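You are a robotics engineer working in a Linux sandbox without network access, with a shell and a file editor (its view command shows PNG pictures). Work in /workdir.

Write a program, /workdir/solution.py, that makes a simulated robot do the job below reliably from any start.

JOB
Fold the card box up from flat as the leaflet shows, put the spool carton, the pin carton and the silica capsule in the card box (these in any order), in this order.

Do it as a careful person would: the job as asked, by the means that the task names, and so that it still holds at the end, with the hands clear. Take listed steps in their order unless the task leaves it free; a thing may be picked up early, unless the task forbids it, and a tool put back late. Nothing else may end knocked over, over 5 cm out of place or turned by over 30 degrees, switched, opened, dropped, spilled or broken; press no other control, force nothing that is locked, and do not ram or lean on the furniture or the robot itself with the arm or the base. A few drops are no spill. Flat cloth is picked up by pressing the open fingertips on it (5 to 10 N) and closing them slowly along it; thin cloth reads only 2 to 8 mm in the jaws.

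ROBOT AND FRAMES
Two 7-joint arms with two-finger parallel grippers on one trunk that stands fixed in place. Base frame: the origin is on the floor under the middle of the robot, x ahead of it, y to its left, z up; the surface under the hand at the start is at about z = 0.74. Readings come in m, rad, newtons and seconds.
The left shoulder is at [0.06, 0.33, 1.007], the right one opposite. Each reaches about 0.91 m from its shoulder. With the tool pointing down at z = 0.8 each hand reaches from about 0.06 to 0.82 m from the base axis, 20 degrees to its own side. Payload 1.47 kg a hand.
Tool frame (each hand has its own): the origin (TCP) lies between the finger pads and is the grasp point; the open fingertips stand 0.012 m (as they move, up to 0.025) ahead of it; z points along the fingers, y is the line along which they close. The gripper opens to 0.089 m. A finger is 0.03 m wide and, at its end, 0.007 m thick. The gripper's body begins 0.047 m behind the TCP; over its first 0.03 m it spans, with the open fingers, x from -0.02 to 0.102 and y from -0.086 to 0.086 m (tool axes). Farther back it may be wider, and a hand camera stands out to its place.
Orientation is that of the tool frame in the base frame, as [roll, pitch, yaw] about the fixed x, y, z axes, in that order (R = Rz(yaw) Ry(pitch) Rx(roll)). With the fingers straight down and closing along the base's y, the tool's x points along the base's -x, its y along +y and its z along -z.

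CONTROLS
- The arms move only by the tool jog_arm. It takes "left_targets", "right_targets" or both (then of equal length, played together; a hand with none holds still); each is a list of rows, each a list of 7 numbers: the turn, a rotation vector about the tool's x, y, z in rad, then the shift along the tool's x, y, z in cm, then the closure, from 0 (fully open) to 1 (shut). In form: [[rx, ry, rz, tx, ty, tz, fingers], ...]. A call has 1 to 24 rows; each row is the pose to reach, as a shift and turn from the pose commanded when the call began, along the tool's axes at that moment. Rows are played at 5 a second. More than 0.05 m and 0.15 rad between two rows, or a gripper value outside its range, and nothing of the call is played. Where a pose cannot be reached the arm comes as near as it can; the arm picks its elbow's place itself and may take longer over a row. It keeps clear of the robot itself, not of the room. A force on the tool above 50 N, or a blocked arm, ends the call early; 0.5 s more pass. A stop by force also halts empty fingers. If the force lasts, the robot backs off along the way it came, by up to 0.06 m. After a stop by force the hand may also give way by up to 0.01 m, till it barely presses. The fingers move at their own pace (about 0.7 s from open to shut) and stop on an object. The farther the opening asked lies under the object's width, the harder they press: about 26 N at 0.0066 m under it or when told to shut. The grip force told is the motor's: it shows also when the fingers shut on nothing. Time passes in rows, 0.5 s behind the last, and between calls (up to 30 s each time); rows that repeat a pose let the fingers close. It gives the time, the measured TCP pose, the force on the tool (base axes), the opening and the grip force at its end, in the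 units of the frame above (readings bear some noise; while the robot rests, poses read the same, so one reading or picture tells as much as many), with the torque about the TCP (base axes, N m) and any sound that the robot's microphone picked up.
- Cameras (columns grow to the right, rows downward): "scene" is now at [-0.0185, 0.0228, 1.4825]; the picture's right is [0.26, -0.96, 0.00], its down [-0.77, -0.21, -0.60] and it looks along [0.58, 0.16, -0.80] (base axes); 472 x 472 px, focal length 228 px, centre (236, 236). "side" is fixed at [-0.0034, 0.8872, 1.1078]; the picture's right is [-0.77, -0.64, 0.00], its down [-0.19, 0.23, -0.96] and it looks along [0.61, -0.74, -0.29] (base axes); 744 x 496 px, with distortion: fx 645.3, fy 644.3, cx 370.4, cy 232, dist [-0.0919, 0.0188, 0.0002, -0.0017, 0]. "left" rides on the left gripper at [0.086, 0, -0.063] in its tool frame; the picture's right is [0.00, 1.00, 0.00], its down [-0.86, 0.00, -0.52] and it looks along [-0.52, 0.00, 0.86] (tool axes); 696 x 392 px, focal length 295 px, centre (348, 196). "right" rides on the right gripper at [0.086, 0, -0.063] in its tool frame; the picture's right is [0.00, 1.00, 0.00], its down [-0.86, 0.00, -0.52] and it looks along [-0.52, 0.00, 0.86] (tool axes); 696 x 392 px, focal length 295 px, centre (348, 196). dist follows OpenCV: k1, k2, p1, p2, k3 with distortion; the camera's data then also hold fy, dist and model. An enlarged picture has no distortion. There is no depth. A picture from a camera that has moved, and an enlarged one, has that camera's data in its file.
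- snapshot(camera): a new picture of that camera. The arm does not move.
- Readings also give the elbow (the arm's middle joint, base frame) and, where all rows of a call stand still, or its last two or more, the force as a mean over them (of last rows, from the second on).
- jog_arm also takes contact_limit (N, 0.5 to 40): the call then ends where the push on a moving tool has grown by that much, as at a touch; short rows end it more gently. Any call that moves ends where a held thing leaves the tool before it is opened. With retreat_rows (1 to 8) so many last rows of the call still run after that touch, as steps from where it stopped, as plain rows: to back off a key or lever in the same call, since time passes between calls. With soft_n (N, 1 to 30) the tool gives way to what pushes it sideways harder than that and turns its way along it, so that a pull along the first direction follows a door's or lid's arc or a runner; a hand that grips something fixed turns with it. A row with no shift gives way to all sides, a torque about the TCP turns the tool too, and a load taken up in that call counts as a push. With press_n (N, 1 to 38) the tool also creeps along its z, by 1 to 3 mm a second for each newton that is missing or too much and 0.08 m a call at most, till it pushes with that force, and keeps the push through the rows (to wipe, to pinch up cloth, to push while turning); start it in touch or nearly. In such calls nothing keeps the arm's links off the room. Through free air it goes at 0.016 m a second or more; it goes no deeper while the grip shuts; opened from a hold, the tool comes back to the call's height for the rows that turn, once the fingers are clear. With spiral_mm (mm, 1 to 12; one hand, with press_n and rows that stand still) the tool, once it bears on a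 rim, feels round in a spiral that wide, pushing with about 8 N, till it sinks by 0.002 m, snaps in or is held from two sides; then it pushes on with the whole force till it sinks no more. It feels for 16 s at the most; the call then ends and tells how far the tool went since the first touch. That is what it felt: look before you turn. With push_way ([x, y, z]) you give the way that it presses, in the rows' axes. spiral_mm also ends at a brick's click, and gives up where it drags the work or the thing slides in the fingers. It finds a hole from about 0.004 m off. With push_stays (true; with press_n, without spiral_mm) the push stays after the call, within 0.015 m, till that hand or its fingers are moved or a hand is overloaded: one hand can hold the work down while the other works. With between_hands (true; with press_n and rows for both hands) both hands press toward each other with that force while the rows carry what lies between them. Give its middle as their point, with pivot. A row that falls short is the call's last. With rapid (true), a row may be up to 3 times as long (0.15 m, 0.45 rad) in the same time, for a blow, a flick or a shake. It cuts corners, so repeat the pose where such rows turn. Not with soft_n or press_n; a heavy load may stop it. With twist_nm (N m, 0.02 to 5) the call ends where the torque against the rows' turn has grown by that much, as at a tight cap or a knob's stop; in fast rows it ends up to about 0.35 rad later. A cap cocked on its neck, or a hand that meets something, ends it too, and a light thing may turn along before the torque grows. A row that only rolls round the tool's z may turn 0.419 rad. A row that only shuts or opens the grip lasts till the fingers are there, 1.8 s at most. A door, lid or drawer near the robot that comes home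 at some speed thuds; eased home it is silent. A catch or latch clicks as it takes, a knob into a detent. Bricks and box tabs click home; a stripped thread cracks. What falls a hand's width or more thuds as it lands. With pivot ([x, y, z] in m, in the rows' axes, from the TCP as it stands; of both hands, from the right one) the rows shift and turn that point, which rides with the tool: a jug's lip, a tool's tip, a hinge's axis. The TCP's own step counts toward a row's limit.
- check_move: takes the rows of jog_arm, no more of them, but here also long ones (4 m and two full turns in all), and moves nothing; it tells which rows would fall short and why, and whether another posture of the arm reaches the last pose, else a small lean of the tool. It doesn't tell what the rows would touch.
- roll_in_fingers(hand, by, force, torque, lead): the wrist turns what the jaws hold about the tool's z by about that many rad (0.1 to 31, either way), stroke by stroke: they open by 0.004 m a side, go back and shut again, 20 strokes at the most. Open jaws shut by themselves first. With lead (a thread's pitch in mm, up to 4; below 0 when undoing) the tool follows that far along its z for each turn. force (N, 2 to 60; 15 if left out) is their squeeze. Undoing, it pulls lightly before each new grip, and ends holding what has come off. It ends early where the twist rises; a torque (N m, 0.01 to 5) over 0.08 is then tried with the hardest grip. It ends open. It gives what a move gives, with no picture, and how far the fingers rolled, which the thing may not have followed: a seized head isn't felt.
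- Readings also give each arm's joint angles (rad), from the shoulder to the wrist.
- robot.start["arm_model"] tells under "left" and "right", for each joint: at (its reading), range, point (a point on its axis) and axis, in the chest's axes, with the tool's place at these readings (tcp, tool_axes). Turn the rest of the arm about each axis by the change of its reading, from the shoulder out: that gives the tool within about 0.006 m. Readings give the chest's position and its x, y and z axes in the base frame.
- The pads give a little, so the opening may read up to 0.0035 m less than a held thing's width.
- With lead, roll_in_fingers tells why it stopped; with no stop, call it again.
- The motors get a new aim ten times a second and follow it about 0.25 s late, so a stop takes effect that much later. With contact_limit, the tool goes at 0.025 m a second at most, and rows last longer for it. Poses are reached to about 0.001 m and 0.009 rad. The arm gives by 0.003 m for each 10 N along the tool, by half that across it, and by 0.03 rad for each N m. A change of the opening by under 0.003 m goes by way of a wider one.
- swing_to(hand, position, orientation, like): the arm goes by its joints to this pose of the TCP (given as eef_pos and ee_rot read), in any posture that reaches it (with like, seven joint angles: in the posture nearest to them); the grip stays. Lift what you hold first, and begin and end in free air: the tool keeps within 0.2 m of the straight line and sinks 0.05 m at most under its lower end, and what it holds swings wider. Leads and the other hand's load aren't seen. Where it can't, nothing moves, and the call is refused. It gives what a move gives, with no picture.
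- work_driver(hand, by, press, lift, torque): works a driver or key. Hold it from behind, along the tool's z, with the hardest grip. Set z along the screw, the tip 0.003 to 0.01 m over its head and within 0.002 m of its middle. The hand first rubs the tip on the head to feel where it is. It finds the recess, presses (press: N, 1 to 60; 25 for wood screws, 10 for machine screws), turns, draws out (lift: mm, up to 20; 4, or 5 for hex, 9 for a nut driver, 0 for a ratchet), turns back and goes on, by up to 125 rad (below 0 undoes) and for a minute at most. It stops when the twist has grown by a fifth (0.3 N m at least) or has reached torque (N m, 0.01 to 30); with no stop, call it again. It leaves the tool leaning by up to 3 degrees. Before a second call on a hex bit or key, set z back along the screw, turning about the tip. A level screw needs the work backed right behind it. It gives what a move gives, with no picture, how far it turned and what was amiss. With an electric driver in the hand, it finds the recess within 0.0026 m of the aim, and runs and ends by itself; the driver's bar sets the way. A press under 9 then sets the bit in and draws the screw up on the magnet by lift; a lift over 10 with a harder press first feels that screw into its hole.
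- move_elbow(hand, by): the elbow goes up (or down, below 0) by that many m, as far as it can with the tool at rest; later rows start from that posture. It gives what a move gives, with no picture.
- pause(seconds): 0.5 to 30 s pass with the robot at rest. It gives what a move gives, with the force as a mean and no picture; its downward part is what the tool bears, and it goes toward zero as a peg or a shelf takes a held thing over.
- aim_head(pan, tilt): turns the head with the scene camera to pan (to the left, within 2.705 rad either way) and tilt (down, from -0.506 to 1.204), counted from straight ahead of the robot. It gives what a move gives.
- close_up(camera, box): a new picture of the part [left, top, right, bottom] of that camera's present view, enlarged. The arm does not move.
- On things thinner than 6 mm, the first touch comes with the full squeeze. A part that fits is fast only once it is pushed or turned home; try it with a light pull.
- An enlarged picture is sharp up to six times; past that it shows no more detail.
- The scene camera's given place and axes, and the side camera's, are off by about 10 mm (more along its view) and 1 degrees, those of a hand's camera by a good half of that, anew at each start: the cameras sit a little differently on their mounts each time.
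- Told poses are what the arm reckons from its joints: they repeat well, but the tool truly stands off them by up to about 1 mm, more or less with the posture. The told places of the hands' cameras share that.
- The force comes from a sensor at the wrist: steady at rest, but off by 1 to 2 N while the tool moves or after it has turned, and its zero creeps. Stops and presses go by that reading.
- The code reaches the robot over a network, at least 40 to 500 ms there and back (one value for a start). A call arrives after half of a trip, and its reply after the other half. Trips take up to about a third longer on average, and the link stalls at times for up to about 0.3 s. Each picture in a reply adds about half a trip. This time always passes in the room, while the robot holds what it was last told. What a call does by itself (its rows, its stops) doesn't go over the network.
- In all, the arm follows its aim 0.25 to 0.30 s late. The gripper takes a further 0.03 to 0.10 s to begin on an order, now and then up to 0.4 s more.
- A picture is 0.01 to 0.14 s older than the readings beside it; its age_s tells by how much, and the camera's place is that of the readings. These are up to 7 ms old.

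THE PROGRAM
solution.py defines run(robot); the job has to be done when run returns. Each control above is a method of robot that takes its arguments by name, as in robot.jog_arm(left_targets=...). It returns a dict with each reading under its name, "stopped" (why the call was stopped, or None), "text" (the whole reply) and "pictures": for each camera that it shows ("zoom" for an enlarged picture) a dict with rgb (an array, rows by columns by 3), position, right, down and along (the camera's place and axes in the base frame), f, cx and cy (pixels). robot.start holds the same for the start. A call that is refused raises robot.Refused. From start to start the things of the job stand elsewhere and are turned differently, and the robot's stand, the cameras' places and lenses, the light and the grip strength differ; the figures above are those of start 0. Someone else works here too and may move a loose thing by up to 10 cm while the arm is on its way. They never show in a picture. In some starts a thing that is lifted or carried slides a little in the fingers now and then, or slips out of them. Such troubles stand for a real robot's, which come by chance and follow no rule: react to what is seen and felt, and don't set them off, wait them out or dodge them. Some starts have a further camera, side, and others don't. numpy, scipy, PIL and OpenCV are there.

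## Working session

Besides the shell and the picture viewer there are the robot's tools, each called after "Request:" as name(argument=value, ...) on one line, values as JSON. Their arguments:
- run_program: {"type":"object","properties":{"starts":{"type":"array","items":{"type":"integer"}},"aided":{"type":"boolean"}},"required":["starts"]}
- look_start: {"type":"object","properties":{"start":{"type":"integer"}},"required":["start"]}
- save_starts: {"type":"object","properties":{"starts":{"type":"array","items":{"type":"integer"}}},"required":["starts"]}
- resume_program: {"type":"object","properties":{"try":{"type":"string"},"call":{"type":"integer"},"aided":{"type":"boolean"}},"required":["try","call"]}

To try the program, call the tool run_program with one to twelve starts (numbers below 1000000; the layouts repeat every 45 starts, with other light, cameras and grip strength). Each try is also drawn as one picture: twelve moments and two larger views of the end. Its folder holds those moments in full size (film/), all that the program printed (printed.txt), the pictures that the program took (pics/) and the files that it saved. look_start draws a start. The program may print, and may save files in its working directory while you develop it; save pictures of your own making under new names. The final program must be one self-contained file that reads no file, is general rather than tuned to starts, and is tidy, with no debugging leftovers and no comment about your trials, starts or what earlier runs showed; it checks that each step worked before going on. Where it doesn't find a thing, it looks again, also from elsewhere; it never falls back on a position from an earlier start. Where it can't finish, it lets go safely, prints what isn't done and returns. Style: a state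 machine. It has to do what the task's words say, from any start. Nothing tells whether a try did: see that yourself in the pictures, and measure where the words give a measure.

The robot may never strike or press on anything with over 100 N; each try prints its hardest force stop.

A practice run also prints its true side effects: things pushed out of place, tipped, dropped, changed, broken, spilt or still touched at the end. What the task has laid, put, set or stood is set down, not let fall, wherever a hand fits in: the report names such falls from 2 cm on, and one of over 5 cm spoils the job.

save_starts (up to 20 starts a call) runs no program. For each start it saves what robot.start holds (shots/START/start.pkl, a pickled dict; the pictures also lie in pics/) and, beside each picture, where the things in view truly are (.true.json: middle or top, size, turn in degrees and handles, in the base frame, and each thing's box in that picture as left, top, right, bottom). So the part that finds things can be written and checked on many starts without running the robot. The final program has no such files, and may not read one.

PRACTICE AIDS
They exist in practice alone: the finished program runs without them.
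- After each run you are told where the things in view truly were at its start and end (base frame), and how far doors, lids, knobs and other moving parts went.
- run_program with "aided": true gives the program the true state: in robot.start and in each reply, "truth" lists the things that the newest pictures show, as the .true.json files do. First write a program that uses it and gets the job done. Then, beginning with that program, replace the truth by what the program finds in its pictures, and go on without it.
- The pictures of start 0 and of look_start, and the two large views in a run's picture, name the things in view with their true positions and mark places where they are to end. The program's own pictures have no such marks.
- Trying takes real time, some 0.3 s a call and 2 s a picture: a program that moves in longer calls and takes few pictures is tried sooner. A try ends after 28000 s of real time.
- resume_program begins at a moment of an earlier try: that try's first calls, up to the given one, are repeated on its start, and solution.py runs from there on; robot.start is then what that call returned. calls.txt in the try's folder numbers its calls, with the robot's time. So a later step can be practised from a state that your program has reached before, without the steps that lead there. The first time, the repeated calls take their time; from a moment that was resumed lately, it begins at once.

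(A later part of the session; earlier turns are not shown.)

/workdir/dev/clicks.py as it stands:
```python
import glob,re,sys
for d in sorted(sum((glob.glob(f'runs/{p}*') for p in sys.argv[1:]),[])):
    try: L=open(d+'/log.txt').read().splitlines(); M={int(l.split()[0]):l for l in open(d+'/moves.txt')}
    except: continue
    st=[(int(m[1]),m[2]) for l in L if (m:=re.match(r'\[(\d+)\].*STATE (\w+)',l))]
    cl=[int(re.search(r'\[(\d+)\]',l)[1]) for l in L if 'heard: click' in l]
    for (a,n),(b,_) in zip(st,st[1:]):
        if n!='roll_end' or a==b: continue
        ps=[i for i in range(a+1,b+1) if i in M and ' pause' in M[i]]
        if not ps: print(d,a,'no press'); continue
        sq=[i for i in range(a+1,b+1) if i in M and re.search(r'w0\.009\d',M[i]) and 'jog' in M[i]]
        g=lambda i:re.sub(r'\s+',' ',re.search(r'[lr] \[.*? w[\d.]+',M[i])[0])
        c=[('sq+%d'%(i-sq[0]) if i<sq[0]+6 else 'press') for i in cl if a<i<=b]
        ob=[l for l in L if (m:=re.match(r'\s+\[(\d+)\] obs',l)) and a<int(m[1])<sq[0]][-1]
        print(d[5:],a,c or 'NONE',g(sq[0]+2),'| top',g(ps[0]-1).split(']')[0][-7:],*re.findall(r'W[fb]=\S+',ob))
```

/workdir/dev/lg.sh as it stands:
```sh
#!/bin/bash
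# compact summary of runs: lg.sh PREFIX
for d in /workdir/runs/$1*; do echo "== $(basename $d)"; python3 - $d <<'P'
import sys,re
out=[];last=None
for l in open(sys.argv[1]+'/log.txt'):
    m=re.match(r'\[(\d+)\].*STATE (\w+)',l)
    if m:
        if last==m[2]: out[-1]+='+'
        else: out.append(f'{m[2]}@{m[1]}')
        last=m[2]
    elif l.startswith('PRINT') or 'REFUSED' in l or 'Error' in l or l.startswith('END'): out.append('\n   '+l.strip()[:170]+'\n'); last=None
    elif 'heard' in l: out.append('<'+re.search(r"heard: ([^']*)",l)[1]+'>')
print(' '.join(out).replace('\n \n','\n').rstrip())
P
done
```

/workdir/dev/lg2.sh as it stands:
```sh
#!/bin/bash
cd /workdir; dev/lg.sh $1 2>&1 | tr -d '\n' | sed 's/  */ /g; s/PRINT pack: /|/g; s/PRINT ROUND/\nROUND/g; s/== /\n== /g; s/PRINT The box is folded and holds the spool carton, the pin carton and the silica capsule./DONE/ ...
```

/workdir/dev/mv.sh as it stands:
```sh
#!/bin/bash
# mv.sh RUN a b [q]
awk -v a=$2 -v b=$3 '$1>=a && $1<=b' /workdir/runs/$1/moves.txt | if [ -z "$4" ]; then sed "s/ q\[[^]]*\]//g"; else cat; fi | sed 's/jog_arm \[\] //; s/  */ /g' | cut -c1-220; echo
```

Request:
run_program(starts=[9925,10421,10917,11415,11913,12410,12907,13405,13903], aided=false)

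```text
start 9925: the program ran to its end; ended at 701 s after 380 calls; force stops 0; side effects: none; picture: runs/041_start9925/film.png
truly, at the start (base frame, m): card box middle [0.599, -0.006, 0.741], turned -98.0 degrees; spool carton middle [0.508, 0.283, 0.756], turned 117.0 degrees; card box inside top [0.603, -0.007, 0.743], turned -98.0 degrees; pin carton middle [0.585, -0.322, 0.756], turned 10.0 degrees; silica capsule middle [0.432, -0.298, 0.757], turned -5.0 degrees; card box right front ear middle [0.485, -0.126, 0.741], turned to 0.0 degrees (shut 90.0, open 0.0); card box right inner wall middle [0.571, -0.213, 0.741], turned to 0.0 degrees (shut 90.0, open 0.0); card box front wall middle [0.502, 0.007, 0.741], turned to 0.0 degrees (shut 90.0, open 0.0); card box right wall top middle [0.576, -0.179, 0.741], turned to 0.0 degrees (shut 90.0, open 0.0); card box left front ear middle [0.522, 0.141, 0.741], turned to 0.0 degrees (shut 90.0, open 0.0); card box right outer wall middle [0.58, -0.145, 0.741], turned to 0.0 degrees (shut 90.0, open 0.0); card box left outer wall middle [0.618, 0.133, 0.741], turned to 0.0 degrees (shut 90.0, open 0.0); card box left wall top middle [0.623, 0.167, 0.741], turned to 0.0 degrees (shut 90.0, open 0.0); card box right back ear middle [0.677, -0.153, 0.741], turned to 0.0 degrees (shut 90.0, open 0.0); card box left inner wall middle [0.628, 0.201, 0.741], turned to 0.0 degrees (shut 90.0, open 0.0)
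truly, at the end (base frame, m): card box middle [0.414, 0.045, 0.741], turned 91.0 degrees; spool carton middle [0.413, 0.093, 0.759], turned 91.0 degrees; card box inside top [0.41, 0.045, 0.743], turned 91.0 degrees; pin carton middle [0.415, -0.003, 0.759], turned 91.0 degrees; silica capsule middle [0.413, 0.044, 0.76], turned 94.0 degrees; punch holder middle [0.456, 0.705, 0.76], turned -90.0 degrees; card box right wall top middle [0.412, 0.15, 0.804], turned to 91.2 degrees (shut 90.0, open 0.0); top plate middle [0.636, 0.705, 0.751], turned -90.0 degrees; card box right back ear middle [0.374, 0.149, 0.773], turned to 89.6 degrees (shut 90.0, open 0.0); card box right outer wall middle [0.412, 0.153, 0.773], turned to 89.5 degrees (shut 90.0, open 0.0); card box right inner wall middle [0.412, 0.146, 0.773], turned to 88.1 degrees (shut 90.0, open 0.0); card box right front ear middle [0.45, 0.151, 0.773], turned to 89.6 degrees (shut 90.0, open 0.0)
truly, parts that move: card box right front ear turns from 90 (shut) to 0 (open) degrees: 0 at the start, -50.3 to 155.2 on the way, 89.6 at the end; card box right inner wall turns from 90 (shut) to 0 (open) degrees: 0 at the start, 0 to 108.8 on the way, 88.1 at the end; card box front wall turns from 90 (shut) to 0 (open) degrees: 0 at the start, 0 to 152.6 on the way, 87.3 at the end; card box right wall top turns from 90 (shut) to 0 (open) degrees: 0 at the start, 0 to 91.3 on the way, 91.2 at the end; card box left front ear turns from 90 (shut) to 0 (open) degrees: 0 at the start, -50.3 to 155.2 on the way, 89.6 at the end; card box right outer wall turns from 90 (shut) to 0 (open) degrees: 0 at the start, 0 to 90.4 on the way, 89.5 at the end; card box left outer wall turns from 90 (shut) to 0 (open) degrees: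 0 at the start, -0.1 to 90.4 on the way, 89.5 at the end; card box left wall top turns from 90 (shut) to 0 (open) degrees: 0 at the start, 0 to 90.3 on the way, 90.3 at the end
The box is folded and holds the spool carton, the pin carton and the silica capsule.

start 10421: the program ran to its end; ended at 689 s after 375 calls; force stops 0; side effects: none; picture: runs/041_start10421/film.png
truly, at the start (base frame, m): card box middle [0.539, 0.056, 0.741], turned -102.0 degrees; spool carton middle [0.534, 0.4, 0.756], turned -35.0 degrees; card box inside top [0.543, 0.055, 0.743], turned -102.0 degrees; pin carton middle [0.413, -0.267, 0.756], turned 54.0 degrees; silica capsule middle [0.709, -0.077, 0.757], turned 74.0 degrees; card box left front ear middle [0.472, 0.207, 0.741], turned to 0.0 degrees (shut 90.0, open 0.0); card box front wall middle [0.443, 0.076, 0.741], turned to 0.0 degrees (shut 90.0, open 0.0); card box left outer wall middle [0.567, 0.193, 0.741], turned to 0.0 degrees (shut 90.0, open 0.0); card box left wall top middle [0.574, 0.227, 0.741], turned to 0.0 degrees (shut 90.0, open 0.0); card box left inner wall middle [0.581, 0.261, 0.741], turned to 0.0 degrees (shut 90.0, open 0.0); card box right front ear middle [0.418, -0.057, 0.741], turned to 0.0 degrees (shut 90.0, open 0.0); card box right inner wall middle [0.498, -0.149, 0.741], turned to 0.0 degrees (shut 90.0, open 0.0); card box right wall top middle [0.505, -0.115, 0.741], turned to 0.0 degrees (shut 90.0, open 0.0); card box right outer wall middle [0.511, -0.081, 0.741], turned to 0.0 degrees (shut 90.0, open 0.0); card box left back ear middle [0.661, 0.169, 0.741], turned to 0.0 degrees (shut 90.0, open 0.0); card box back wall middle [0.636, 0.036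, 0.741], turned to 0.0 degrees (shut 90.0, open 0.0)
truly, at the end (base frame, m): card box middle [0.413, 0.043, 0.741], turned 90.0 degrees; spool carton middle [0.413, 0.09, 0.759], turned -90.0 degrees; card box inside top [0.409, 0.043, 0.743], turned 90.0 degrees; pin carton middle [0.413, -0.004, 0.759], turned 90.0 degrees; silica capsule middle [0.412, 0.043, 0.76], turned 145.0 degrees; stop post middle [0.456, 0.695, 0.786], turned -90.0 degrees; round punch middle [0.456, 0.755, 0.767], turned -90.0 degrees; punch holder middle [0.456, 0.755, 0.76], turned -90.0 degrees; card box right wall top middle [0.413, 0.148, 0.804], turned to 90.8 degrees (shut 90.0, open 0.0); card box right back ear middle [0.375, 0.148, 0.773], turned to 89.6 degrees (shut 90.0, open 0.0); card box right outer wall middle [0.413, 0.152, 0.773], turned to 89.5 degrees (shut 90.0, open 0.0); card box right inner wall middle [0.413, 0.145, 0.773], turned to 88.5 degrees (shut 90.0, open 0.0); card box right front ear middle [0.451, 0.148, 0.773], turned to 89.6 degrees (shut 90.0, open 0.0)
truly, parts that move: card box left front ear turns from 90 (shut) to 0 (open) degrees: 0 at the start, -53.9 to 155.4 on the way, 89.6 at the end; card box front wall turns from 90 (shut) to 0 (open) degrees: 0 at the start, 0 to 153.6 on the way, 87.7 at the end; card box left outer wall turns from 90 (shut) to 0 (open) degrees: 0 at the start, 0 to 90.4 on the way, 89.5 at the end; card box left wall top turns from 90 (shut) to 0 (open) degrees: 0 at the start, 0 to 90.6 on the way, 90.5 at the end; card box left inner wall turns from 90 (shut) to 0 (open) degrees: 0 at the start, 0 to 109.1 on the way, 88.8 at the end; card box right front ear turns from 90 (shut) to 0 (open) degrees: 0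 at the start, -53.9 to 154.8 on the way, 89.6 at the end; card box right inner wall turns from 90 (shut) to 0 (open) degrees: 0 at the start, 0 to 109.1 on the way, 88.5 at the end; card box right wall top turns from 90 (shut) to 0 (open) degrees: 0 at the start, 0 to 90.8 on the way, 90.8 at the end
The box is folded and holds the spool carton, the pin carton and the silica capsule.

start 10917: the program ran to its end; ended at 779 s after 384 calls; force stops 0; side effects: none; picture: runs/041_start10917/film.png
truly, at the start (base frame, m): card box middle [0.546, -0.023, 0.741], turned 70.0 degrees; spool carton middle [0.55, 0.313, 0.756], turned 26.0 degrees; card box inside top [0.542, -0.022, 0.743], turned 70.0 degrees; pin carton middle [0.634, -0.359, 0.756], turned -103.0 degrees; silica capsule middle [0.535, -0.363, 0.757], turned 120.0 degrees; card box right back ear middle [0.501, 0.137, 0.741], turned to 0.0 degrees (shut 90.0, open 0.0); card box left inner wall middle [0.475, -0.22, 0.741], turned to 0.0 degrees (shut 90.0, open 0.0); card box left front ear middle [0.591, -0.183, 0.741], turned to 0.0 degrees (shut 90.0, open 0.0); card box left wall top middle [0.487, -0.188, 0.741], turned to 0.0 degrees (shut 90.0, open 0.0); card box back wall middle [0.454, 0.01, 0.741], turned to 0.0 degrees (shut 90.0, open 0.0); card box right outer wall middle [0.593, 0.109, 0.741], turned to 0.0 degrees (shut 90.0, open 0.0); card box right wall top middle [0.605, 0.141, 0.741], turned to 0.0 degrees (shut 90.0, open 0.0); card box left outer wall middle [0.498, -0.155, 0.741], turned to 0.0 degrees (shut 90.0, open 0.0); card box right inner wall middle [0.617, 0.174, 0.741], turned to 0.0 degrees (shut 90.0, open 0.0); card box left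 back ear middle [0.409, -0.117, 0.741], turned to 0.0 degrees (shut 90.0, open 0.0); card box right front ear middle [0.683, 0.071, 0.741], turned to 0.0 degrees (shut 90.0, open 0.0)
truly, at the end (base frame, m): card box middle [0.459, 0.001, 0.741], turned -89.0 degrees; spool carton middle [0.457, 0.049, 0.759], turned 91.0 degrees; card box inside top [0.463, 0.001, 0.743], turned -89.0 degrees; pin carton middle [0.461, -0.045, 0.759], turned -89.0 degrees; silica capsule middle [0.458, 0.003, 0.76], turned -141.0 degrees; stop post middle [0.506, 0.595, 0.786], turned -90.0 degrees; punch holder middle [0.506, 0.655, 0.76], turned -90.0 degrees; top plate middle [0.686, 0.655, 0.751], turned -90.0 degrees
truly, parts that move: card box right back ear turns from 90 (shut) to 0 (open) degrees: 0 at the start, -53.2 to 155.7 on the way, 89.6 at the end; card box left inner wall turns from 90 (shut) to 0 (open) degrees: 0 at the start, 0 to 110.3 on the way, 88 at the end; card box left front ear turns from 90 (shut) to 0 (open) degrees: 0 at the start, -53.2 to 150.7 on the way, 89.6 at the end; card box left wall top turns from 90 (shut) to 0 (open) degrees: 0 at the start, 0 to 91.4 on the way, 91.4 at the end; card box back wall turns from 90 (shut) to 0 (open) degrees: 0 at the start, 0 to 153.4 on the way, 87.2 at the end; card box right outer wall turns from 90 (shut) to 0 (open) degrees: 0 at the start, 0 to 90.4 on the way, 89.5 at the end; card box right wall top turns from 90 (shut) to 0 (open) degrees: 0 at the start, 0 to 91 on the way, 90.9 at the end; card box left outer wall turns from 90 (shut) to 0 (open) degrees: 0 at the start, 0 to 90.4 on the way, 89.5 at the end
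The box is folded and holds the spool carton, the pin carton and the silica capsule.

start 11415: the program ran to its end; ended at 777 s after 378 calls; force stops 0; side effects: none; picture: runs/041_start11415/film.png
truly, at the start (base frame, m): card box middle [0.608, 0.06, 0.741], turned -112.0 degrees; spool carton middle [0.575, 0.449, 0.756], turned 11.0 degrees; card box inside top [0.612, 0.058, 0.743], turned -112.0 degrees; pin carton middle [0.531, -0.223, 0.756], turned 30.0 degrees; silica capsule middle [0.695, -0.206, 0.757], turned -111.0 degrees; card box right inner wall middle [0.53, -0.134, 0.741], turned to 0.0 degrees (shut 90.0, open 0.0); card box right wall top middle [0.543, -0.102, 0.741], turned to 0.0 degrees (shut 90.0, open 0.0); card box right front ear middle [0.468, -0.029, 0.741], turned to 0.0 degrees (shut 90.0, open 0.0); card box left front ear middle [0.569, 0.221, 0.741], turned to 0.0 degrees (shut 90.0, open 0.0); card box right outer wall middle [0.556, -0.07, 0.741], turned to 0.0 degrees (shut 90.0, open 0.0); card box front wall middle [0.517, 0.097, 0.741], turned to 0.0 degrees (shut 90.0, open 0.0); card box right back ear middle [0.647, -0.101, 0.741], turned to 0.0 degrees (shut 90.0, open 0.0); card box left outer wall middle [0.661, 0.19, 0.741], turned to 0.0 degrees (shut 90.0, open 0.0); card box left wall top middle [0.674, 0.222, 0.741], turned to 0.0 degrees (shut 90.0, open 0.0); card box left inner wall middle [0.686, 0.254, 0.741], turned to 0.0 degrees (shut 90.0, open 0.0); card box back wall middle [0.699, 0.023, 0.741], turned to 0.0 degrees (shut 90.0, open 0.0)
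truly, at the end (base frame, m): card box middle [0.411, 0.042, 0.741], turned 90.0 degrees; spool carton middle [0.41, 0.091, 0.759], turned -90.0 degrees; card box inside top [0.407, 0.042, 0.743], turned 90.0 degrees; pin carton middle [0.411, -0.004, 0.759], turned 90.0 degrees; silica capsule middle [0.409, 0.044, 0.76], turned -21.0 degrees; stop post middle [0.456, 0.695, 0.786], turned -90.0 degrees; punch holder middle [0.456, 0.755, 0.76], turned -90.0 degrees; card box right wall top middle [0.411, 0.147, 0.804], turned to 90.6 degrees (shut 90.0, open 0.0); card box right back ear middle [0.373, 0.147, 0.773], turned to 89.6 degrees (shut 90.0, open 0.0); card box right outer wall middle [0.411, 0.151, 0.773], turned to 89.5 degrees (shut 90.0, open 0.0); card box right inner wall middle [0.411, 0.144, 0.773], turned to 88.7 degrees (shut 90.0, open 0.0); card box right front ear middle [0.449, 0.147, 0.773], turned to 89.6 degrees (shut 90.0, open 0.0); top plate middle [0.636, 0.755, 0.751], turned -90.0 degrees
truly, parts that move: card box right inner wall turns from 90 (shut) to 0 (open) degrees: 0 at the start, 0 to 109.8 on the way, 88.7 at the end; card box right wall top turns from 90 (shut) to 0 (open) degrees: 0 at the start, 0 to 90.6 on the way, 90.6 at the end; card box right front ear turns from 90 (shut) to 0 (open) degrees: 0 at the start, -48.8 to 155.4 on the way, 89.6 at the end; card box left front ear turns from 90 (shut) to 0 (open) degrees: 0 at the start, -48.8 to 155.2 on the way, 89.6 at the end; card box right outer wall turns from 90 (shut) to 0 (open) degrees: 0 at the start, 0 to 90.4 on the way, 89.5 at the end; card box front wall turns from 90 (shut) to 0 (open) degrees: 0 at the start, 0 to 152.2 on the way, 87.4 at the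 end; card box right back ear turns from 90 (shut) to 0 (open) degrees: 0 at the start, -48.5 to 147.7 on the way, 89.6 at the end; card box left outer wall turns from 90 (shut) to 0 (open) degrees: 0 at the start, 0 to 90.4 on the way, 89.5 at the end
make_room: the right hand lost what it held
The box is folded and holds the spool carton, the pin carton and the silica capsule.

start 11913: the program ran to its end; ended at 736 s after 378 calls; force stops 0; side effects: none; picture: runs/041_start11913/film.png
truly, at the start (base frame, m): card box middle [0.418, 0.106, 0.741], turned 93.0 degrees; spool carton middle [0.357, 0.422, 0.756], turned -41.0 degrees; card box inside top [0.414, 0.106, 0.743], turned 93.0 degrees; pin carton middle [0.485, -0.234, 0.756], turned -35.0 degrees; silica capsule middle [0.364, -0.252, 0.757], turned 12.0 degrees; card box right front ear middle [0.507, 0.246, 0.741], turned to 0.0 degrees (shut 90.0, open 0.0); card box right outer wall middle [0.41, 0.246, 0.741], turned to 0.0 degrees (shut 90.0, open 0.0); card box right wall top middle [0.408, 0.281, 0.741], turned to 0.0 degrees (shut 90.0, open 0.0); card box right inner wall middle [0.406, 0.315, 0.741], turned to 0.0 degrees (shut 90.0, open 0.0); card box front wall middle [0.516, 0.111, 0.741], turned to 0.0 degrees (shut 90.0, open 0.0); card box left inner wall middle [0.429, -0.103, 0.741], turned to 0.0 degrees (shut 90.0, open 0.0); card box right back ear middle [0.314, 0.236, 0.741], turned to 0.0 degrees (shut 90.0, open 0.0); card box left wall top middle [0.427, -0.068, 0.741], turned to 0.0 degrees (shut 90.0, open 0.0); card box left outer wall middle [0.425, -0.034, 0.741], turned to 0.0 degrees (shut 90.0, open 0.0); card box left front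 ear middle [0.521, -0.023, 0.741], turned to 0.0 degrees (shut 90.0, open 0.0); card box back wall middle [0.319, 0.101, 0.741], turned to 0.0 degrees (shut 90.0, open 0.0)
truly, at the end (base frame, m): card box middle [0.367, 0.054, 0.741], turned -90.0 degrees; spool carton middle [0.366, 0.102, 0.759], turned -90.0 degrees; card box inside top [0.371, 0.054, 0.743], turned -90.0 degrees; pin carton middle [0.368, 0.007, 0.759], turned -90.0 degrees; silica capsule middle [0.366, 0.055, 0.76], turned 84.0 degrees; stop post middle [0.406, 0.695, 0.786], turned -90.0 degrees; round punch middle [0.406, 0.755, 0.767], turned -90.0 degrees; punch holder middle [0.406, 0.755, 0.76], turned -90.0 degrees; card box left wall top middle [0.367, 0.159, 0.804], turned to 92.1 degrees (shut 90.0, open 0.0); card box left outer wall middle [0.367, 0.163, 0.773], turned to 89.5 degrees (shut 90.0, open 0.0); card box left front ear middle [0.329, 0.159, 0.773], turned to 89.6 degrees (shut 90.0, open 0.0); top plate middle [0.586, 0.755, 0.751], turned -90.0 degrees; card box left inner wall middle [0.367, 0.156, 0.773], turned to 87.3 degrees (shut 90.0, open 0.0); card box left back ear middle [0.405, 0.159, 0.773], turned to 89.6 degrees (shut 90.0, open 0.0)
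truly, parts that move: card box right front ear turns from 90 (shut) to 0 (open) degrees: 0 at the start, -61.5 to 151 on the way, 89.6 at the end; card box right outer wall turns from 90 (shut) to 0 (open) degrees: 0 at the start, 0 to 90.4 on the way, 89.5 at the end; card box right wall top turns from 90 (shut) to 0 (open) degrees: 0 at the start, 0 to 91 on the way, 90.9 at the end; card box right inner wall turns from 90 (shut) to 0 (open) degrees: 0 at the start, 0 to 109.1 on the way, 88.4 at the end; card box front wall turns from 90 (shut) to 0 (open) degrees: 0 at the start, 0 to 155.9 on the way, 87.9 at the end; card box left inner wall turns from 90 (shut) to 0 (open) degrees: 0 at the start, 0 to 99.6 on the way, 87.3 at the end; card box right back ear turns from 90 (shut) to 0 (open) degrees: 0 at the start, -63.4 to 155.5 on the way, 89.6 at the end; card box left wall top turns from 90 (shut) to 0 (open) degrees: 0 at the start, 0 to 92.1 on the way, 92.1 at the end
The box is folded and holds the spool carton, the pin carton and the silica capsule.

start 12410: the program ran to its end; ended at 172 s after 115 calls; force stops 0; side effects: none; picture: runs/041_start12410/film.png
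truly, at the start (base frame, m): card box middle [0.543, 0.066, 0.741], turned -119.0 degrees; spool carton middle [0.49, 0.382, 0.756], turned -178.0 degrees; card box inside top [0.547, 0.064, 0.743], turned -119.0 degrees; pin carton middle [0.588, -0.189, 0.756], turned -48.0 degrees; silica capsule middle [0.405, -0.203, 0.757], turned 53.0 degrees; card box front wall middle [0.457, 0.114, 0.741], turned to 0.0 degrees (shut 90.0, open 0.0); card box left front ear middle [0.524, 0.231, 0.741], turned to 0.0 degrees (shut 90.0, open 0.0); card box right inner wall middle [0.442, -0.117, 0.741], turned to 0.0 degrees (shut 90.0, open 0.0); card box right wall top middle [0.459, -0.087, 0.741], turned to 0.0 degrees (shut 90.0, open 0.0); card box right outer wall middle [0.476, -0.056, 0.741], turned to 0.0 degrees (shut 90.0, open 0.0); card box right back ear middle [0.563, -0.098, 0.741], turned to 0.0 degrees (shut 90.0, open 0.0); card box left outer wall middle [0.611, 0.189, 0.741], turned to 0.0 degrees (shut 90.0, open 0.0); card box right front ear middle [0.393, -0.005, 0.741], turned to 0.0 degrees (shut 90.0, open 0.0); card box left wall top middle [0.628, 0.219, 0.741], turned to 0.0 degrees (shut 90.0, open 0.0); card box left inner wall middle [0.645, 0.249, 0.741], turned to 0.0 degrees (shut 90.0, open 0.0); card box back wall middle [0.629, 0.019, 0.741], turned to 0.0 degrees (shut 90.0, open 0.0)
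truly, at the end (base frame, m): card box middle [0.425, 0.049, 0.742], turned -92.0 degrees; spool carton middle [0.49, 0.382, 0.756], turned -178.0 degrees; card box inside top [0.429, 0.049, 0.743], turned -92.0 degrees; pin carton middle [0.588, -0.189, 0.756], turned -48.0 degrees; silica capsule middle [0.511, -0.275, 0.757], turned 38.0 degrees; card box left inner wall middle [0.434, 0.258, 0.742], turned to 0.0 degrees (shut 90.0, open 0.0); round punch middle [0.456, 0.805, 0.767], turned -90.0 degrees; punch holder middle [0.456, 0.805, 0.76], turned -90.0 degrees; card box left wall top middle [0.432, 0.224, 0.742], turned to 0.1 degrees (shut 90.0, open 0.0); card box left front ear middle [0.334, 0.187, 0.742], turned to 0.0 degrees (shut 90.0, open 0.0); card box left outer wall middle [0.431, 0.189, 0.742], turned to -0.0 degrees (shut 90.0, open 0.0); card box right inner wall middle [0.417, -0.16, 0.742], turned to -0.0 degrees (shut 90.0, open 0.0)
truly, parts that move: card box front wall turns from 90 (shut) to 0 (open) degrees: 0 at the start, 0 to 0 on the way, 0 at the end; card box left front ear turns from 90 (shut) to 0 (open) degrees: 0 at the start, 0 to 0 on the way, 0 at the end; card box right inner wall turns from 90 (shut) to 0 (open) degrees: 0 at the start, 0 to 0 on the way, -0 at the end; card box right wall top turns from 90 (shut) to 0 (open) degrees: 0 at the start, 0 to 0.2 on the way, 0.2 at the end; card box right outer wall turns from 90 (shut) to 0 (open) degrees: 0 at the start, 0 to 0 on the way, -0 at the end; card box right back ear turns from 90 (shut) to 0 (open) degrees: 0 at the start, 0 to 0 on the way, 0 at the end; card box left outer wall turns from 90 (shut) to 0 (open) degrees: 0 at the start, 0 to 0 on the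 way, -0 at the end; card box right front ear turns from 90 (shut) to 0 (open) degrees: 0 at the start, 0 to 0 on the way, 0 at the end
Gave up at 'slide' (last trouble: None). Not done: folding the box, putting the spool carton in, putting the pin carton in, putting the silica capsule in.

start 12907: the program ran to its end; ended at 666 s after 382 calls; force stops 0; side effects: none; picture: runs/041_start12907/film.png
truly, at the start (base frame, m): card box middle [0.543, 0.105, 0.741], turned -133.0 degrees; spool carton middle [0.462, 0.375, 0.756], turned 96.0 degrees; card box inside top [0.546, 0.102, 0.743], turned -133.0 degrees; pin carton middle [0.445, -0.227, 0.756], turned 83.0 degrees; silica capsule middle [0.609, -0.154, 0.757], turned -26.0 degrees; card box right inner wall middle [0.401, -0.049, 0.741], turned to 0.0 degrees (shut 90.0, open 0.0); card box right back ear middle [0.522, -0.06, 0.741], turned to 0.0 degrees (shut 90.0, open 0.0); card box right wall top middle [0.424, -0.024, 0.741], turned to 0.0 degrees (shut 90.0, open 0.0); card box right outer wall middle [0.448, 0.002, 0.741], turned to 0.0 degrees (shut 90.0, open 0.0); card box front wall middle [0.471, 0.171, 0.741], turned to 0.0 degrees (shut 90.0, open 0.0); card box right front ear middle [0.38, 0.072, 0.741], turned to 0.0 degrees (shut 90.0, open 0.0); card box left front ear middle [0.564, 0.269, 0.741], turned to 0.0 degrees (shut 90.0, open 0.0); card box back wall middle [0.615, 0.038, 0.741], turned to 0.0 degrees (shut 90.0, open 0.0); card box left outer wall middle [0.638, 0.207, 0.741], turned to 0.0 degrees (shut 90.0, open 0.0); card box left wall top middle [0.662, 0.233, 0.741], turned to 0.0 degrees (shut 90.0, open 0.0); card box left inner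 wall middle [0.685, 0.258, 0.741], turned to 0.0 degrees (shut 90.0, open 0.0)
truly, at the end (base frame, m): card box middle [0.473, 0.109, 0.741], turned 90.0 degrees; spool carton middle [0.472, 0.158, 0.759], turned 90.0 degrees; card box inside top [0.469, 0.109, 0.743], turned 90.0 degrees; pin carton middle [0.473, 0.063, 0.759], turned 90.0 degrees; silica capsule middle [0.474, 0.111, 0.76], turned 49.0 degrees; punch holder middle [0.506, 0.755, 0.76], turned -90.0 degrees; card box right wall top middle [0.472, 0.215, 0.804], turned to 90.8 degrees (shut 90.0, open 0.0); card box right back ear middle [0.434, 0.214, 0.773], turned to 89.6 degrees (shut 90.0, open 0.0); card box right outer wall middle [0.472, 0.218, 0.773], turned to 89.5 degrees (shut 90.0, open 0.0); card box right inner wall middle [0.472, 0.211, 0.773], turned to 88.6 degrees (shut 90.0, open 0.0); card box right front ear middle [0.51, 0.215, 0.773], turned to 89.6 degrees (shut 90.0, open 0.0)
truly, parts that move: card box right inner wall turns from 90 (shut) to 0 (open) degrees: 0 at the start, 0 to 109.5 on the way, 88.6 at the end; card box right back ear turns from 90 (shut) to 0 (open) degrees: 0 at the start, -52.8 to 147.8 on the way, 89.6 at the end; card box right wall top turns from 90 (shut) to 0 (open) degrees: 0 at the start, 0 to 90.8 on the way, 90.8 at the end; card box right outer wall turns from 90 (shut) to 0 (open) degrees: 0 at the start, 0 to 90.4 on the way, 89.5 at the end; card box front wall turns from 90 (shut) to 0 (open) degrees: 0 at the start, 0 to 153.8 on the way, 87.3 at the end; card box right front ear turns from 90 (shut) to 0 (open) degrees: 0 at the start, -54.6 to 155.7 on the way, 89.6 at the end; card box left front ear turns from 90 (shut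) to 0 (open) degrees: 0 at the start, -54.6 to 156.9 on the way, 89.6 at the end; card box back wall turns from 90 (shut) to 0 (open) degrees: 0 at the start, 0 to 153.3 on the way, 87.8 at the end
The box is folded and holds the spool carton, the pin carton and the silica capsule.

start 13405: the program ran to its end; ended at 731 s after 382 calls; force stops 0; side effects: none; picture: runs/041_start13405/film.png
truly, at the start (base frame, m): card box middle [0.663, 0.017, 0.741], turned 105.0 degrees; spool carton middle [0.58, 0.307, 0.756], turned 107.0 degrees; card box inside top [0.66, 0.016, 0.743], turned 105.0 degrees; pin carton middle [0.507, -0.209, 0.756], turned -180.0 degrees; silica capsule middle [0.544, -0.364, 0.757], turned -74.0 degrees; card box right back ear middle [0.535, 0.122, 0.741], turned to 0.0 degrees (shut 90.0, open 0.0); card box right wall top middle [0.617, 0.186, 0.741], turned to 0.0 degrees (shut 90.0, open 0.0); card box right outer wall middle [0.627, 0.152, 0.741], turned to 0.0 degrees (shut 90.0, open 0.0); card box right inner wall middle [0.608, 0.219, 0.741], turned to 0.0 degrees (shut 90.0, open 0.0); card box back wall middle [0.569, -0.009, 0.741], turned to 0.0 degrees (shut 90.0, open 0.0); card box left back ear middle [0.606, -0.138, 0.741], turned to 0.0 degrees (shut 90.0, open 0.0); card box right front ear middle [0.721, 0.173, 0.741], turned to 0.0 degrees (shut 90.0, open 0.0); card box front wall middle [0.758, 0.043, 0.741], turned to 0.0 degrees (shut 90.0, open 0.0); card box left wall top middle [0.709, -0.152, 0.741], turned to 0.0 degrees (shut 90.0, open 0.0); card box left outer wall middle [0.7, -0.118, 0.741], turned to 0.0 degrees (shut 90.0, open 0.0); card box left inner wall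 middle [0.718, -0.185, 0.741], turned to 0.0 degrees (shut 90.0, open 0.0)
truly, at the end (base frame, m): card box middle [0.512, 0.065, 0.741], turned -90.0 degrees; spool carton middle [0.512, 0.111, 0.759], turned 90.0 degrees; card box inside top [0.516, 0.065, 0.743], turned -90.0 degrees; pin carton middle [0.514, 0.018, 0.759], turned 90.0 degrees; silica capsule middle [0.512, 0.065, 0.76], turned 25.0 degrees; punch holder middle [0.556, 0.705, 0.76], turned -90.0 degrees; card box left wall top middle [0.512, 0.17, 0.804], turned to 91.9 degrees (shut 90.0, open 0.0); card box left front ear middle [0.474, 0.17, 0.773], turned to 89.6 degrees (shut 90.0, open 0.0); card box left outer wall middle [0.512, 0.174, 0.773], turned to 89.5 degrees (shut 90.0, open 0.0); card box left inner wall middle [0.512, 0.167, 0.773], turned to 87.5 degrees (shut 90.0, open 0.0)
truly, parts that move: card box right back ear turns from 90 (shut) to 0 (open) degrees: 0 at the start, -40.3 to 154.9 on the way, 89.6 at the end; card box right wall top turns from 90 (shut) to 0 (open) degrees: 0 at the start, 0 to 90.4 on the way, 90.3 at the end; card box right outer wall turns from 90 (shut) to 0 (open) degrees: 0 at the start, -0.1 to 90.4 on the way, 89.5 at the end; card box right inner wall turns from 90 (shut) to 0 (open) degrees: 0 at the start, 0 to 109.1 on the way, 89.1 at the end; card box back wall turns from 90 (shut) to 0 (open) degrees: 0 at the start, 0 to 150 on the way, 87.2 at the end; card box left back ear turns from 90 (shut) to 0 (open) degrees: 0 at the start, -40.3 to 156.2 on the way, 89.6 at the end; card box right front ear turns from 90 (shut) to 0 (open) degrees: 0 at the start, -47 to 149.6 on the way, 89.6 at the end; card box front wall turns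 from 90 (shut) to 0 (open) degrees: 0 at the start, 0 to 151.7 on the way, 87.8 at the end
The box is folded and holds the spool carton, the pin carton and the silica capsule.

start 13903: the program ran to its end; ended at 623 s after 359 calls; force stops 0; side effects: none; picture: runs/041_start13903/film.png
truly, at the start (base frame, m): card box middle [0.592, -0.118, 0.741], turned 112.0 degrees; spool carton middle [0.581, 0.442, 0.756], turned -14.0 degrees; card box inside top [0.588, -0.119, 0.743], turned 112.0 degrees; pin carton middle [0.47, -0.36, 0.756], turned 146.0 degrees; silica capsule middle [0.549, -0.415, 0.757], turned 45.0 degrees; card box right inner wall middle [0.515, 0.077, 0.741], turned to 0.0 degrees (shut 90.0, open 0.0); card box right wall top middle [0.527, 0.045, 0.741], turned to 0.0 degrees (shut 90.0, open 0.0); card box right back ear middle [0.452, -0.028, 0.741], turned to 0.0 degrees (shut 90.0, open 0.0); card box right outer wall middle [0.54, 0.012, 0.741], turned to 0.0 degrees (shut 90.0, open 0.0); card box right front ear middle [0.632, 0.043, 0.741], turned to 0.0 degrees (shut 90.0, open 0.0); card box back wall middle [0.501, -0.154, 0.741], turned to 0.0 degrees (shut 90.0, open 0.0); card box front wall middle [0.683, -0.082, 0.741], turned to 0.0 degrees (shut 90.0, open 0.0); card box left back ear middle [0.552, -0.279, 0.741], turned to 0.0 degrees (shut 90.0, open 0.0); card box left outer wall middle [0.643, -0.248, 0.741], turned to 0.0 degrees (shut 90.0, open 0.0); card box left wall top middle [0.656, -0.28, 0.741], turned to 0.0 degrees (shut 90.0, open 0.0); card box left inner wall middle [0.669, -0.312, 0.741], turned to 0.0 degrees (shut 90.0, open 0.0)
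truly, at the end (base frame, m): card box middle [0.459, 0.094, 0.741], turned -90.0 degrees; spool carton middle [0.459, 0.141, 0.759], turned -90.0 degrees; card box inside top [0.463, 0.094, 0.743], turned -90.0 degrees; pin carton middle [0.459, 0.047, 0.759], turned 90.0 degrees; silica capsule middle [0.458, 0.095, 0.76], turned 149.0 degrees; stop post middle [0.506, 0.645, 0.786], turned -90.0 degrees; round punch middle [0.506, 0.705, 0.767], turned -90.0 degrees; punch holder middle [0.506, 0.705, 0.76], turned -90.0 degrees; card box left wall top middle [0.459, 0.199, 0.804], turned to 91.2 degrees (shut 90.0, open 0.0); card box left front ear middle [0.421, 0.199, 0.773], turned to 89.6 degrees (shut 90.0, open 0.0); card box left outer wall middle [0.459, 0.202, 0.773], turned to 89.5 degrees (shut 90.0, open 0.0); card box left inner wall middle [0.459, 0.195, 0.773], turned to 88.1 degrees (shut 90.0, open 0.0); card box left back ear middle [0.497, 0.199, 0.773], turned to 89.6 degrees (shut 90.0, open 0.0)
truly, parts that move: card box right inner wall turns from 90 (shut) to 0 (open) degrees: 0 at the start, 0 to 109.7 on the way, 88.8 at the end; card box right wall top turns from 90 (shut) to 0 (open) degrees: 0 at the start, 0 to 90.6 on the way, 90.6 at the end; card box right back ear turns from 90 (shut) to 0 (open) degrees: 0 at the start, -42.2 to 153.9 on the way, 89.6 at the end; card box right outer wall turns from 90 (shut) to 0 (open) degrees: 0 at the start, 0 to 90.4 on the way, 89.5 at the end; card box right front ear turns from 90 (shut) to 0 (open) degrees: 0 at the start, -43.1 to 152.3 on the way, 89.6 at the end; card box back wall turns from 90 (shut) to 0 (open) degrees: 0 at the start, 0 to 150.4 on the way, 87.4 at the end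; card box front wall turns from 90 (shut) to 0 (open) degrees: 0 at the start, 0 to 150.7 on the way, 87.8 at the end; card box left back ear turns from 90 (shut) to 0 (open) degrees: 0 at the start, -42.2 to 155.8 on the way, 89.6 at the end
pack: the spool carton lies elsewhere now
The box is folded and holds the spool carton, the pin carton and the silica capsule.
```

```bash
cd /workdir; cut -c1-200 runs/041_start12410/log.txt | grep -v item; grep press_n runs/041_start12410/moves.txt | sed 's/q\[[^]]*\]//g' | cut -c1-200; dev/mv.sh 041_start12410 94 108 | cut -c1-160
```

```text
[0] t=0 STATE survey clicks 0
  [27] survey [0.0, 1.1, 1.4, 0.3, 1.6, 1.3, 1.3, 1.1, 0.7] (0.543,0.066,-29.0) 
  table 0.3260000000000002 -0.35999999999999965 spot 0.04812266666666673 scene [-0.0011  0.0062 -0.0124  0.0064 -0.0009 -0.0139] left [-0.0033  0.0004  0.0067  0.0042  0.0042  0.0054] right [ 0.0015 -
[27] t=43 STATE make_room clicks 0
  [28] obs [0.0] 0.2s (0.543,0.066,-29.0) 
   ![41] jog_arm ['stopped in row 17 (right hand): touch']
[43] t=69 STATE make_room clicks 0
  [45] obs [0.0] 0.2s (0.543,0.066,-29.0) 
[48] t=70 STATE slide clicks 0
  [49] obs [0.0] 0.3s (0.543,0.066,-29.0) 
  [53] obs [0.0] 0.3s (0.543,0.066,-29.0) 
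[57] t=90 STATE slide clicks 0
  [58] obs [0.0] 0.3s (0.462,0.048,-17.1) 
  [60] obs [0.0] 0.2s (0.462,0.049,-16.9) 
[63] t=100 STATE slide clicks 0
  [64] obs [0.0] 0.4s (0.449,0.047,-12.3) 
  [66] obs [0.0] 0.2s (0.449,0.047,-12.3) 
[69] t=110 STATE slide clicks 0
  [70] obs [0.0] 0.3s (0.443,0.047,-10.4) 
  [72] obs [0.0] 0.3s (0.443,0.047,-10.4) 
[75] t=119 STATE slide clicks 0
  [76] obs [0.0] 0.3s (0.439,0.048,-8.5) 
  [78] obs [0.0] 0.3s (0.439,0.048,-8.5) 
[81] t=127 STATE slide clicks 0
  [82] obs [0.0] 0.2s (0.435,0.047,-6.9) 
  [84] obs [0.0] 0.2s (0.435,0.048,-6.9) 
[87] t=135 STATE slide clicks 0
  [88] obs [0.0] 0.3s (0.432,0.048,-5.4) 
  [90] obs [0.0] 0.2s (0.432,0.048,-5.4) 
[93] t=143 STATE slide clicks 0
  [94] obs [0.0] 0.3s (0.430,0.048,-5.0) 
  [96] obs [0.0] 0.2s (0.430,0.048,-5.0) 
[99] t=152 STATE slide clicks 0
  [100] obs [0.1] 0.2s (0.429,0.048,-4.4) 
  [102] obs [0.0] 0.2s (0.429,0.048,-4.4) 
[105] t=158 STATE slide clicks 0
  [106] obs [0.2] 0.2s (0.426,0.049,-3.0) 
  [108] obs [0.0] 0.2s (0.426,0.049,-2.9) 
PRINT Gave up at 'slide' (last trouble: None). Not done: folding the box, putting the spool carton in, putting the pin carton in, putting the silica capsule in.
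END 115 172.3 real 156
  [115] end (0.418,0.048,0.2) 
55 86.2 jog_arm ['press_n'] l [0.4769 0.1905 0.7698] F[ 3.8 -1.3  3.8] w0.0000  | r [ 0.4273 -0.0802  0.7692] F[1.7 0.3 5. ] w0.0000 
56 89.2 jog_arm ['press_n'] l [0.4013 0.1855 0.7699] F[ 3.9 -1.7  3.4] w0.0000  | r [ 0.4069 -0.0892  0.7693] F[ 1.9 -0.4  6.8] w0.0000 
62 99.1 jog_arm ['press_n'] l [0.3997 0.1861 0.7698] F[ 3.6 -1.1  3.6] w0.0000  | r [ 0.4092 -0.0873  0.7693] F[-1.5  1.   8. ] w0.0000 
68 109.0 jog_arm ['press_n'] l [0.4015 0.186  0.7699] F[ 4.3 -1.5  4.2] w0.0000  | r [ 0.4072 -0.0873  0.7691] F[-1.1  0.1  8. ] w0.0000 
74 117.8 jog_arm ['press_n'] l [0.4021 0.1862 0.77  ] F[ 4.1 -1.2  3.9] w0.0000  | r [ 0.4074 -0.0872  0.769 ] F[-2.5  0.   7.6] w0.0000 
80 126.0 jog_arm ['press_n'] l [0.4023 0.1861 0.77  ] F[ 3.9 -1.6  3.6] w0.0000  | r [ 0.4078 -0.0879  0.7692] F[-2.2 -0.4  7.7] w0.0000 
86 133.9 jog_arm ['press_n'] l [0.4028 0.1856 0.7698] F[ 4.2 -1.4  3.7] w0.0000  | r [ 0.4077 -0.0883  0.7691] F[-1.9 -1.2  8.9] w0.0000 
92 141.9 jog_arm ['press_n'] l [0.4046 0.186  0.7699] F[ 4.5 -1.2  4.4] w0.0000  | r [ 0.4079 -0.0876  0.7692] F[-1.7 -1.   9.1] w0.0000 
98 150.5 jog_arm ['press_n'] l [0.4053 0.1858 0.7698] F[ 4.4 -1.2  4.5] w0.0000  | r [ 0.4083 -0.0878  0.7692] F[-1.4 -0.3  7. ] w0.0000 
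104 157.3 jog_arm ['press_n'] l [0.4041 0.1866 0.7696] F[ 4.5 -1.3  4.4] w0.0000  | r [ 0.4083 -0.0876  0.7693] F[-2.  -0.6  6.9] w0.0000 
110 164.0 jog_arm ['press_n'] l [0.405  0.186  0.7697] F[ 4.6 -1.6  4.8] w0.0000  | r [ 0.4079 -0.0878  0.769 ] F[-0.7 -0.3  6.5] w0.0000 
95 144.8 l [0.4331 0.1854 0.7947] F[ 2.5 -1.6 1.2] w0.0000 | r [ 0.4078 -0.0878 0.7951] F[-0.3 -0.4 0.3] w0.0000
97 147.4 l [0.4332 0.1856 0.77 ] F[ 2.5 -1.4 1.7] w0.0000 | r [ 0.408 -0.0882 0.7701] F[-0.2 -0.2 0.4] w0.0000
98 150.5 jog_arm ['press_n'] l [0.4053 0.1858 0.7698] F[ 4.4 -1.2 4.5] w0.0000 | r [ 0.4083 -0.0878 0.7692] F[-1.4 -0.3 7. ] w0.0000
99 151.6 l [0.4039 0.1862 0.7973] F[ 2.5 -1.5 0.9] w0.0000 | r [ 0.4075 -0.0892 0.7955] F[-0.5 -0.5 0.7] w0.0000
101 153.2 l [0.4297 0.1858 0.7953] F[ 2.5 -1.8 1.1] w0.0000 | r [ 0.4079 -0.0881 0.7946] F[-0.1 -0.7 0.3] w0.0000
103 155.0 l [0.4297 0.1858 0.7703] F[ 2.6 -1.6 1.3] w0.0000 | r [ 0.4075 -0.088 0.7701] F[-0.6 -0.6 0.9] w0.0000
104 157.3 jog_arm ['press_n'] l [0.4041 0.1866 0.7696] F[ 4.5 -1.3 4.4] w0.0000 | r [ 0.4083 -0.0876 0.7693] F[-2. -0.6 6.9] w0.0000
105 158.3 l [0.4033 0.1863 0.7985] F[ 2.3 -1.7 0.8] w0.0000 | r [ 0.4082 -0.0893 0.7959] F[-0.4 -0.3 0. ] w0.0000
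107 159.9 l [0.4231 0.1869 0.7952] F[ 2.4 -1.5 1.2] w0.0000 | r [ 0.4081 -0.0877 0.7948] F[-0.2 -0.8 0.4] w0.0000
```

```bash
cd /workdir && dev/lg2.sh 041; python3 dev/clicks.py 041 | cut -c1-110
```

```text
== 041_start10421survey@0 make_room@27+ slide@48++++ fold_wall@76 make_room@97 turn_box@102+ fold_wall@115 make_room@133 fold_ear@138++++ raise_end@215++ roll_end@248 <click, click>+ <click, click>+ pack@305+++ check@371 DONE END 375 688.6 real 617
== 041_start10917survey@0 make_room@27 slide@31++++++++ fold_wall@82 make_room@103 turn_box@108+ fold_wall@121 make_room@140 fold_ear@145++++ raise_end@222++ roll_end@255 <click, click>+ <click, click>+ pack@314+++ check@380 DONE END 384 778.7 real 673
== 041_start11415survey@0 make_room@27 PRINT make_room: right hand lost what it held make_room@42+ slide@63++ fold_wall@79 make_room@100 turn_box@105+ fold_wall@118 make_room@136 fold_ear@141++++ raise_end@218++ roll_end@251 <click, click>+ <click, click>+ pack@308+++ check@374 DONE END 378 776.5 real 675
== 041_start11913survey@0 make_room@27++ slide@65++ fold_wall@80 make_room@101 turn_box@106+ fold_wall@119 make_room@136 fold_ear@141++++ raise_end@218++ roll_end@251 <click, click>+ <click, click>+ pack@308+++ check@374 DONE END 378 736.0 real 645
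== 041_start12410survey@0 make_room@27+ slide@48+++++++++ PRINT Gave up at 'slide' (last trouble: None). Not done: folding box, putting spool in, putting pin in, putting capsule in. END 115 172.3 real 156
== 041_start12907survey@0 make_room@27++ slide@65++ fold_wall@81 make_room@102 turn_box@107+ fold_wall@120 make_room@138 fold_ear@143++++ raise_end@220++ roll_end@253 <click, click>+ <click, click>+ pack@312+++ check@378 DONE END 382 665.7 real 599
== 041_start13405survey@0 make_room@27++ slide@65++ fold_wall@81 make_room@102 turn_box@107+ fold_wall@120 make_room@138 fold_ear@143++++ raise_end@220++ roll_end@253 <click, click>+ <click, click>+ pack@312+++ check@378 DONE END 382 730.7 real 621
== 041_start13903survey@0 make_room@27 slide@31++ fold_wall@47 make_room@68 turn_box@73+ fold_wall@86 make_room@104 fold_ear@109++++ raise_end@186++ roll_end@219 <click, click>+ <click, click>+ pack@277 |spool lies elsewhere now pack@292+++ check@355 DONE END 359 623.4 real 581
== 041_start9925survey@0 make_room@27++ slide@65++ fold_wall@81 make_room@102 turn_box@107+ fold_wall@120 make_room@138 fold_ear@143++++ raise_end@220++ roll_end@253 <click, click>+ <click, click>+ pack@310+++ check@376 DONE END 380 701.0 real 604
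041_start10421 248 ['sq+2'] r [ 0.4131 -0.0605 0.7833] F[-0.3 -2.4 6.7] w0.0096 | top  0.8303 Wf=88 Wb=89
041_start10421 272 ['sq+2'] l [0.4128 0.147 0.7833] F[-0.3 1.7 6.7] w0.0096 | top  0.8302 Wf=89 Wb=89
041_start10917 255 ['sq+2'] r [ 0.4612 -0.1013 0.7829] F[-0.2 -3.6 4.9] w0.0096 | top  0.8303 Wf=89 Wb=89
041_start10917 280 ['sq+2'] l [0.4565 0.1063 0.7822] F[ 0.7 -2. 3.7] w0.0096 | top  0.8295 Wf=89 Wb=88
041_start11415 251 ['sq+2'] r [ 0.4122 -0.0617 0.7832] F[-0.5 -2.6 8. ] w0.0096 | top 5 0.83  Wf=89 Wb=90
041_start11415 275 ['sq+2'] l [0.4118 0.1474 0.7831] F[-0.5 -1.7 5.6] w0.0096 | top  0.8298 Wf=89 Wb=90
041_start11913 251 ['sq+2'] r [ 0.3681 -0.0492 0.7837] F[-0.2 -3.1 6.7] w0.0095 | top  0.8302 Wf=88 Wb=88
041_start11913 275 ['sq+0'] l [0.3679 0.1595 0.7822] F[-0.6 -1.7 5.2] w0.0095 | top 9 0.83  Wf=88 Wb=88
041_start12907 253 ['press'] r [0.4734 0.0056 0.7873] F[-3.2 -4.9 13.5] w0.0095 | top  0.8304 Wf=88 Wb=87
041_start12907 278 ['sq+3'] l [0.4738 0.2143 0.7871] F[-4.3 0.3 15. ] w0.0095 | top  0.8297 Wf=89 Wb=88
041_start13405 253 ['sq+2'] r [ 0.5135 -0.0389 0.7836] F[-1.2 -2.9 6.3] w0.0096 | top  0.8296 Wf=88 Wb=89
041_start13405 278 ['sq+2'] l [0.5123 0.1687 0.7828] F[0.4 3.5 5.1] w0.0096 | top  0.8297 Wf=89 Wb=89
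041_start13903 219 ['sq+3'] r [ 0.459 -0.0106 0.7861] F[-4.4 -0.9 11.7] w0.0096 | top  0.8292 Wf=87 Wb=88
041_start13903 244 ['sq+2'] l [0.4602 0.1976 0.7838] F[-1.2 2.4 7.5] w0.0096 | top  0.8297 Wf=88 Wb=88
041_start9925 253 ['sq+2'] r [ 0.4185 -0.0601 0.7845] F[-1.2 -0.3 7.2] w0.0096 | top  0.8301 Wf=89 Wb=89
041_start9925 277 ['sq+2'] l [0.4136 0.1492 0.7821] F[-0.6 -1.9 4.2] w0.0096 | top  0.8302 Wf=89 Wb=89
```

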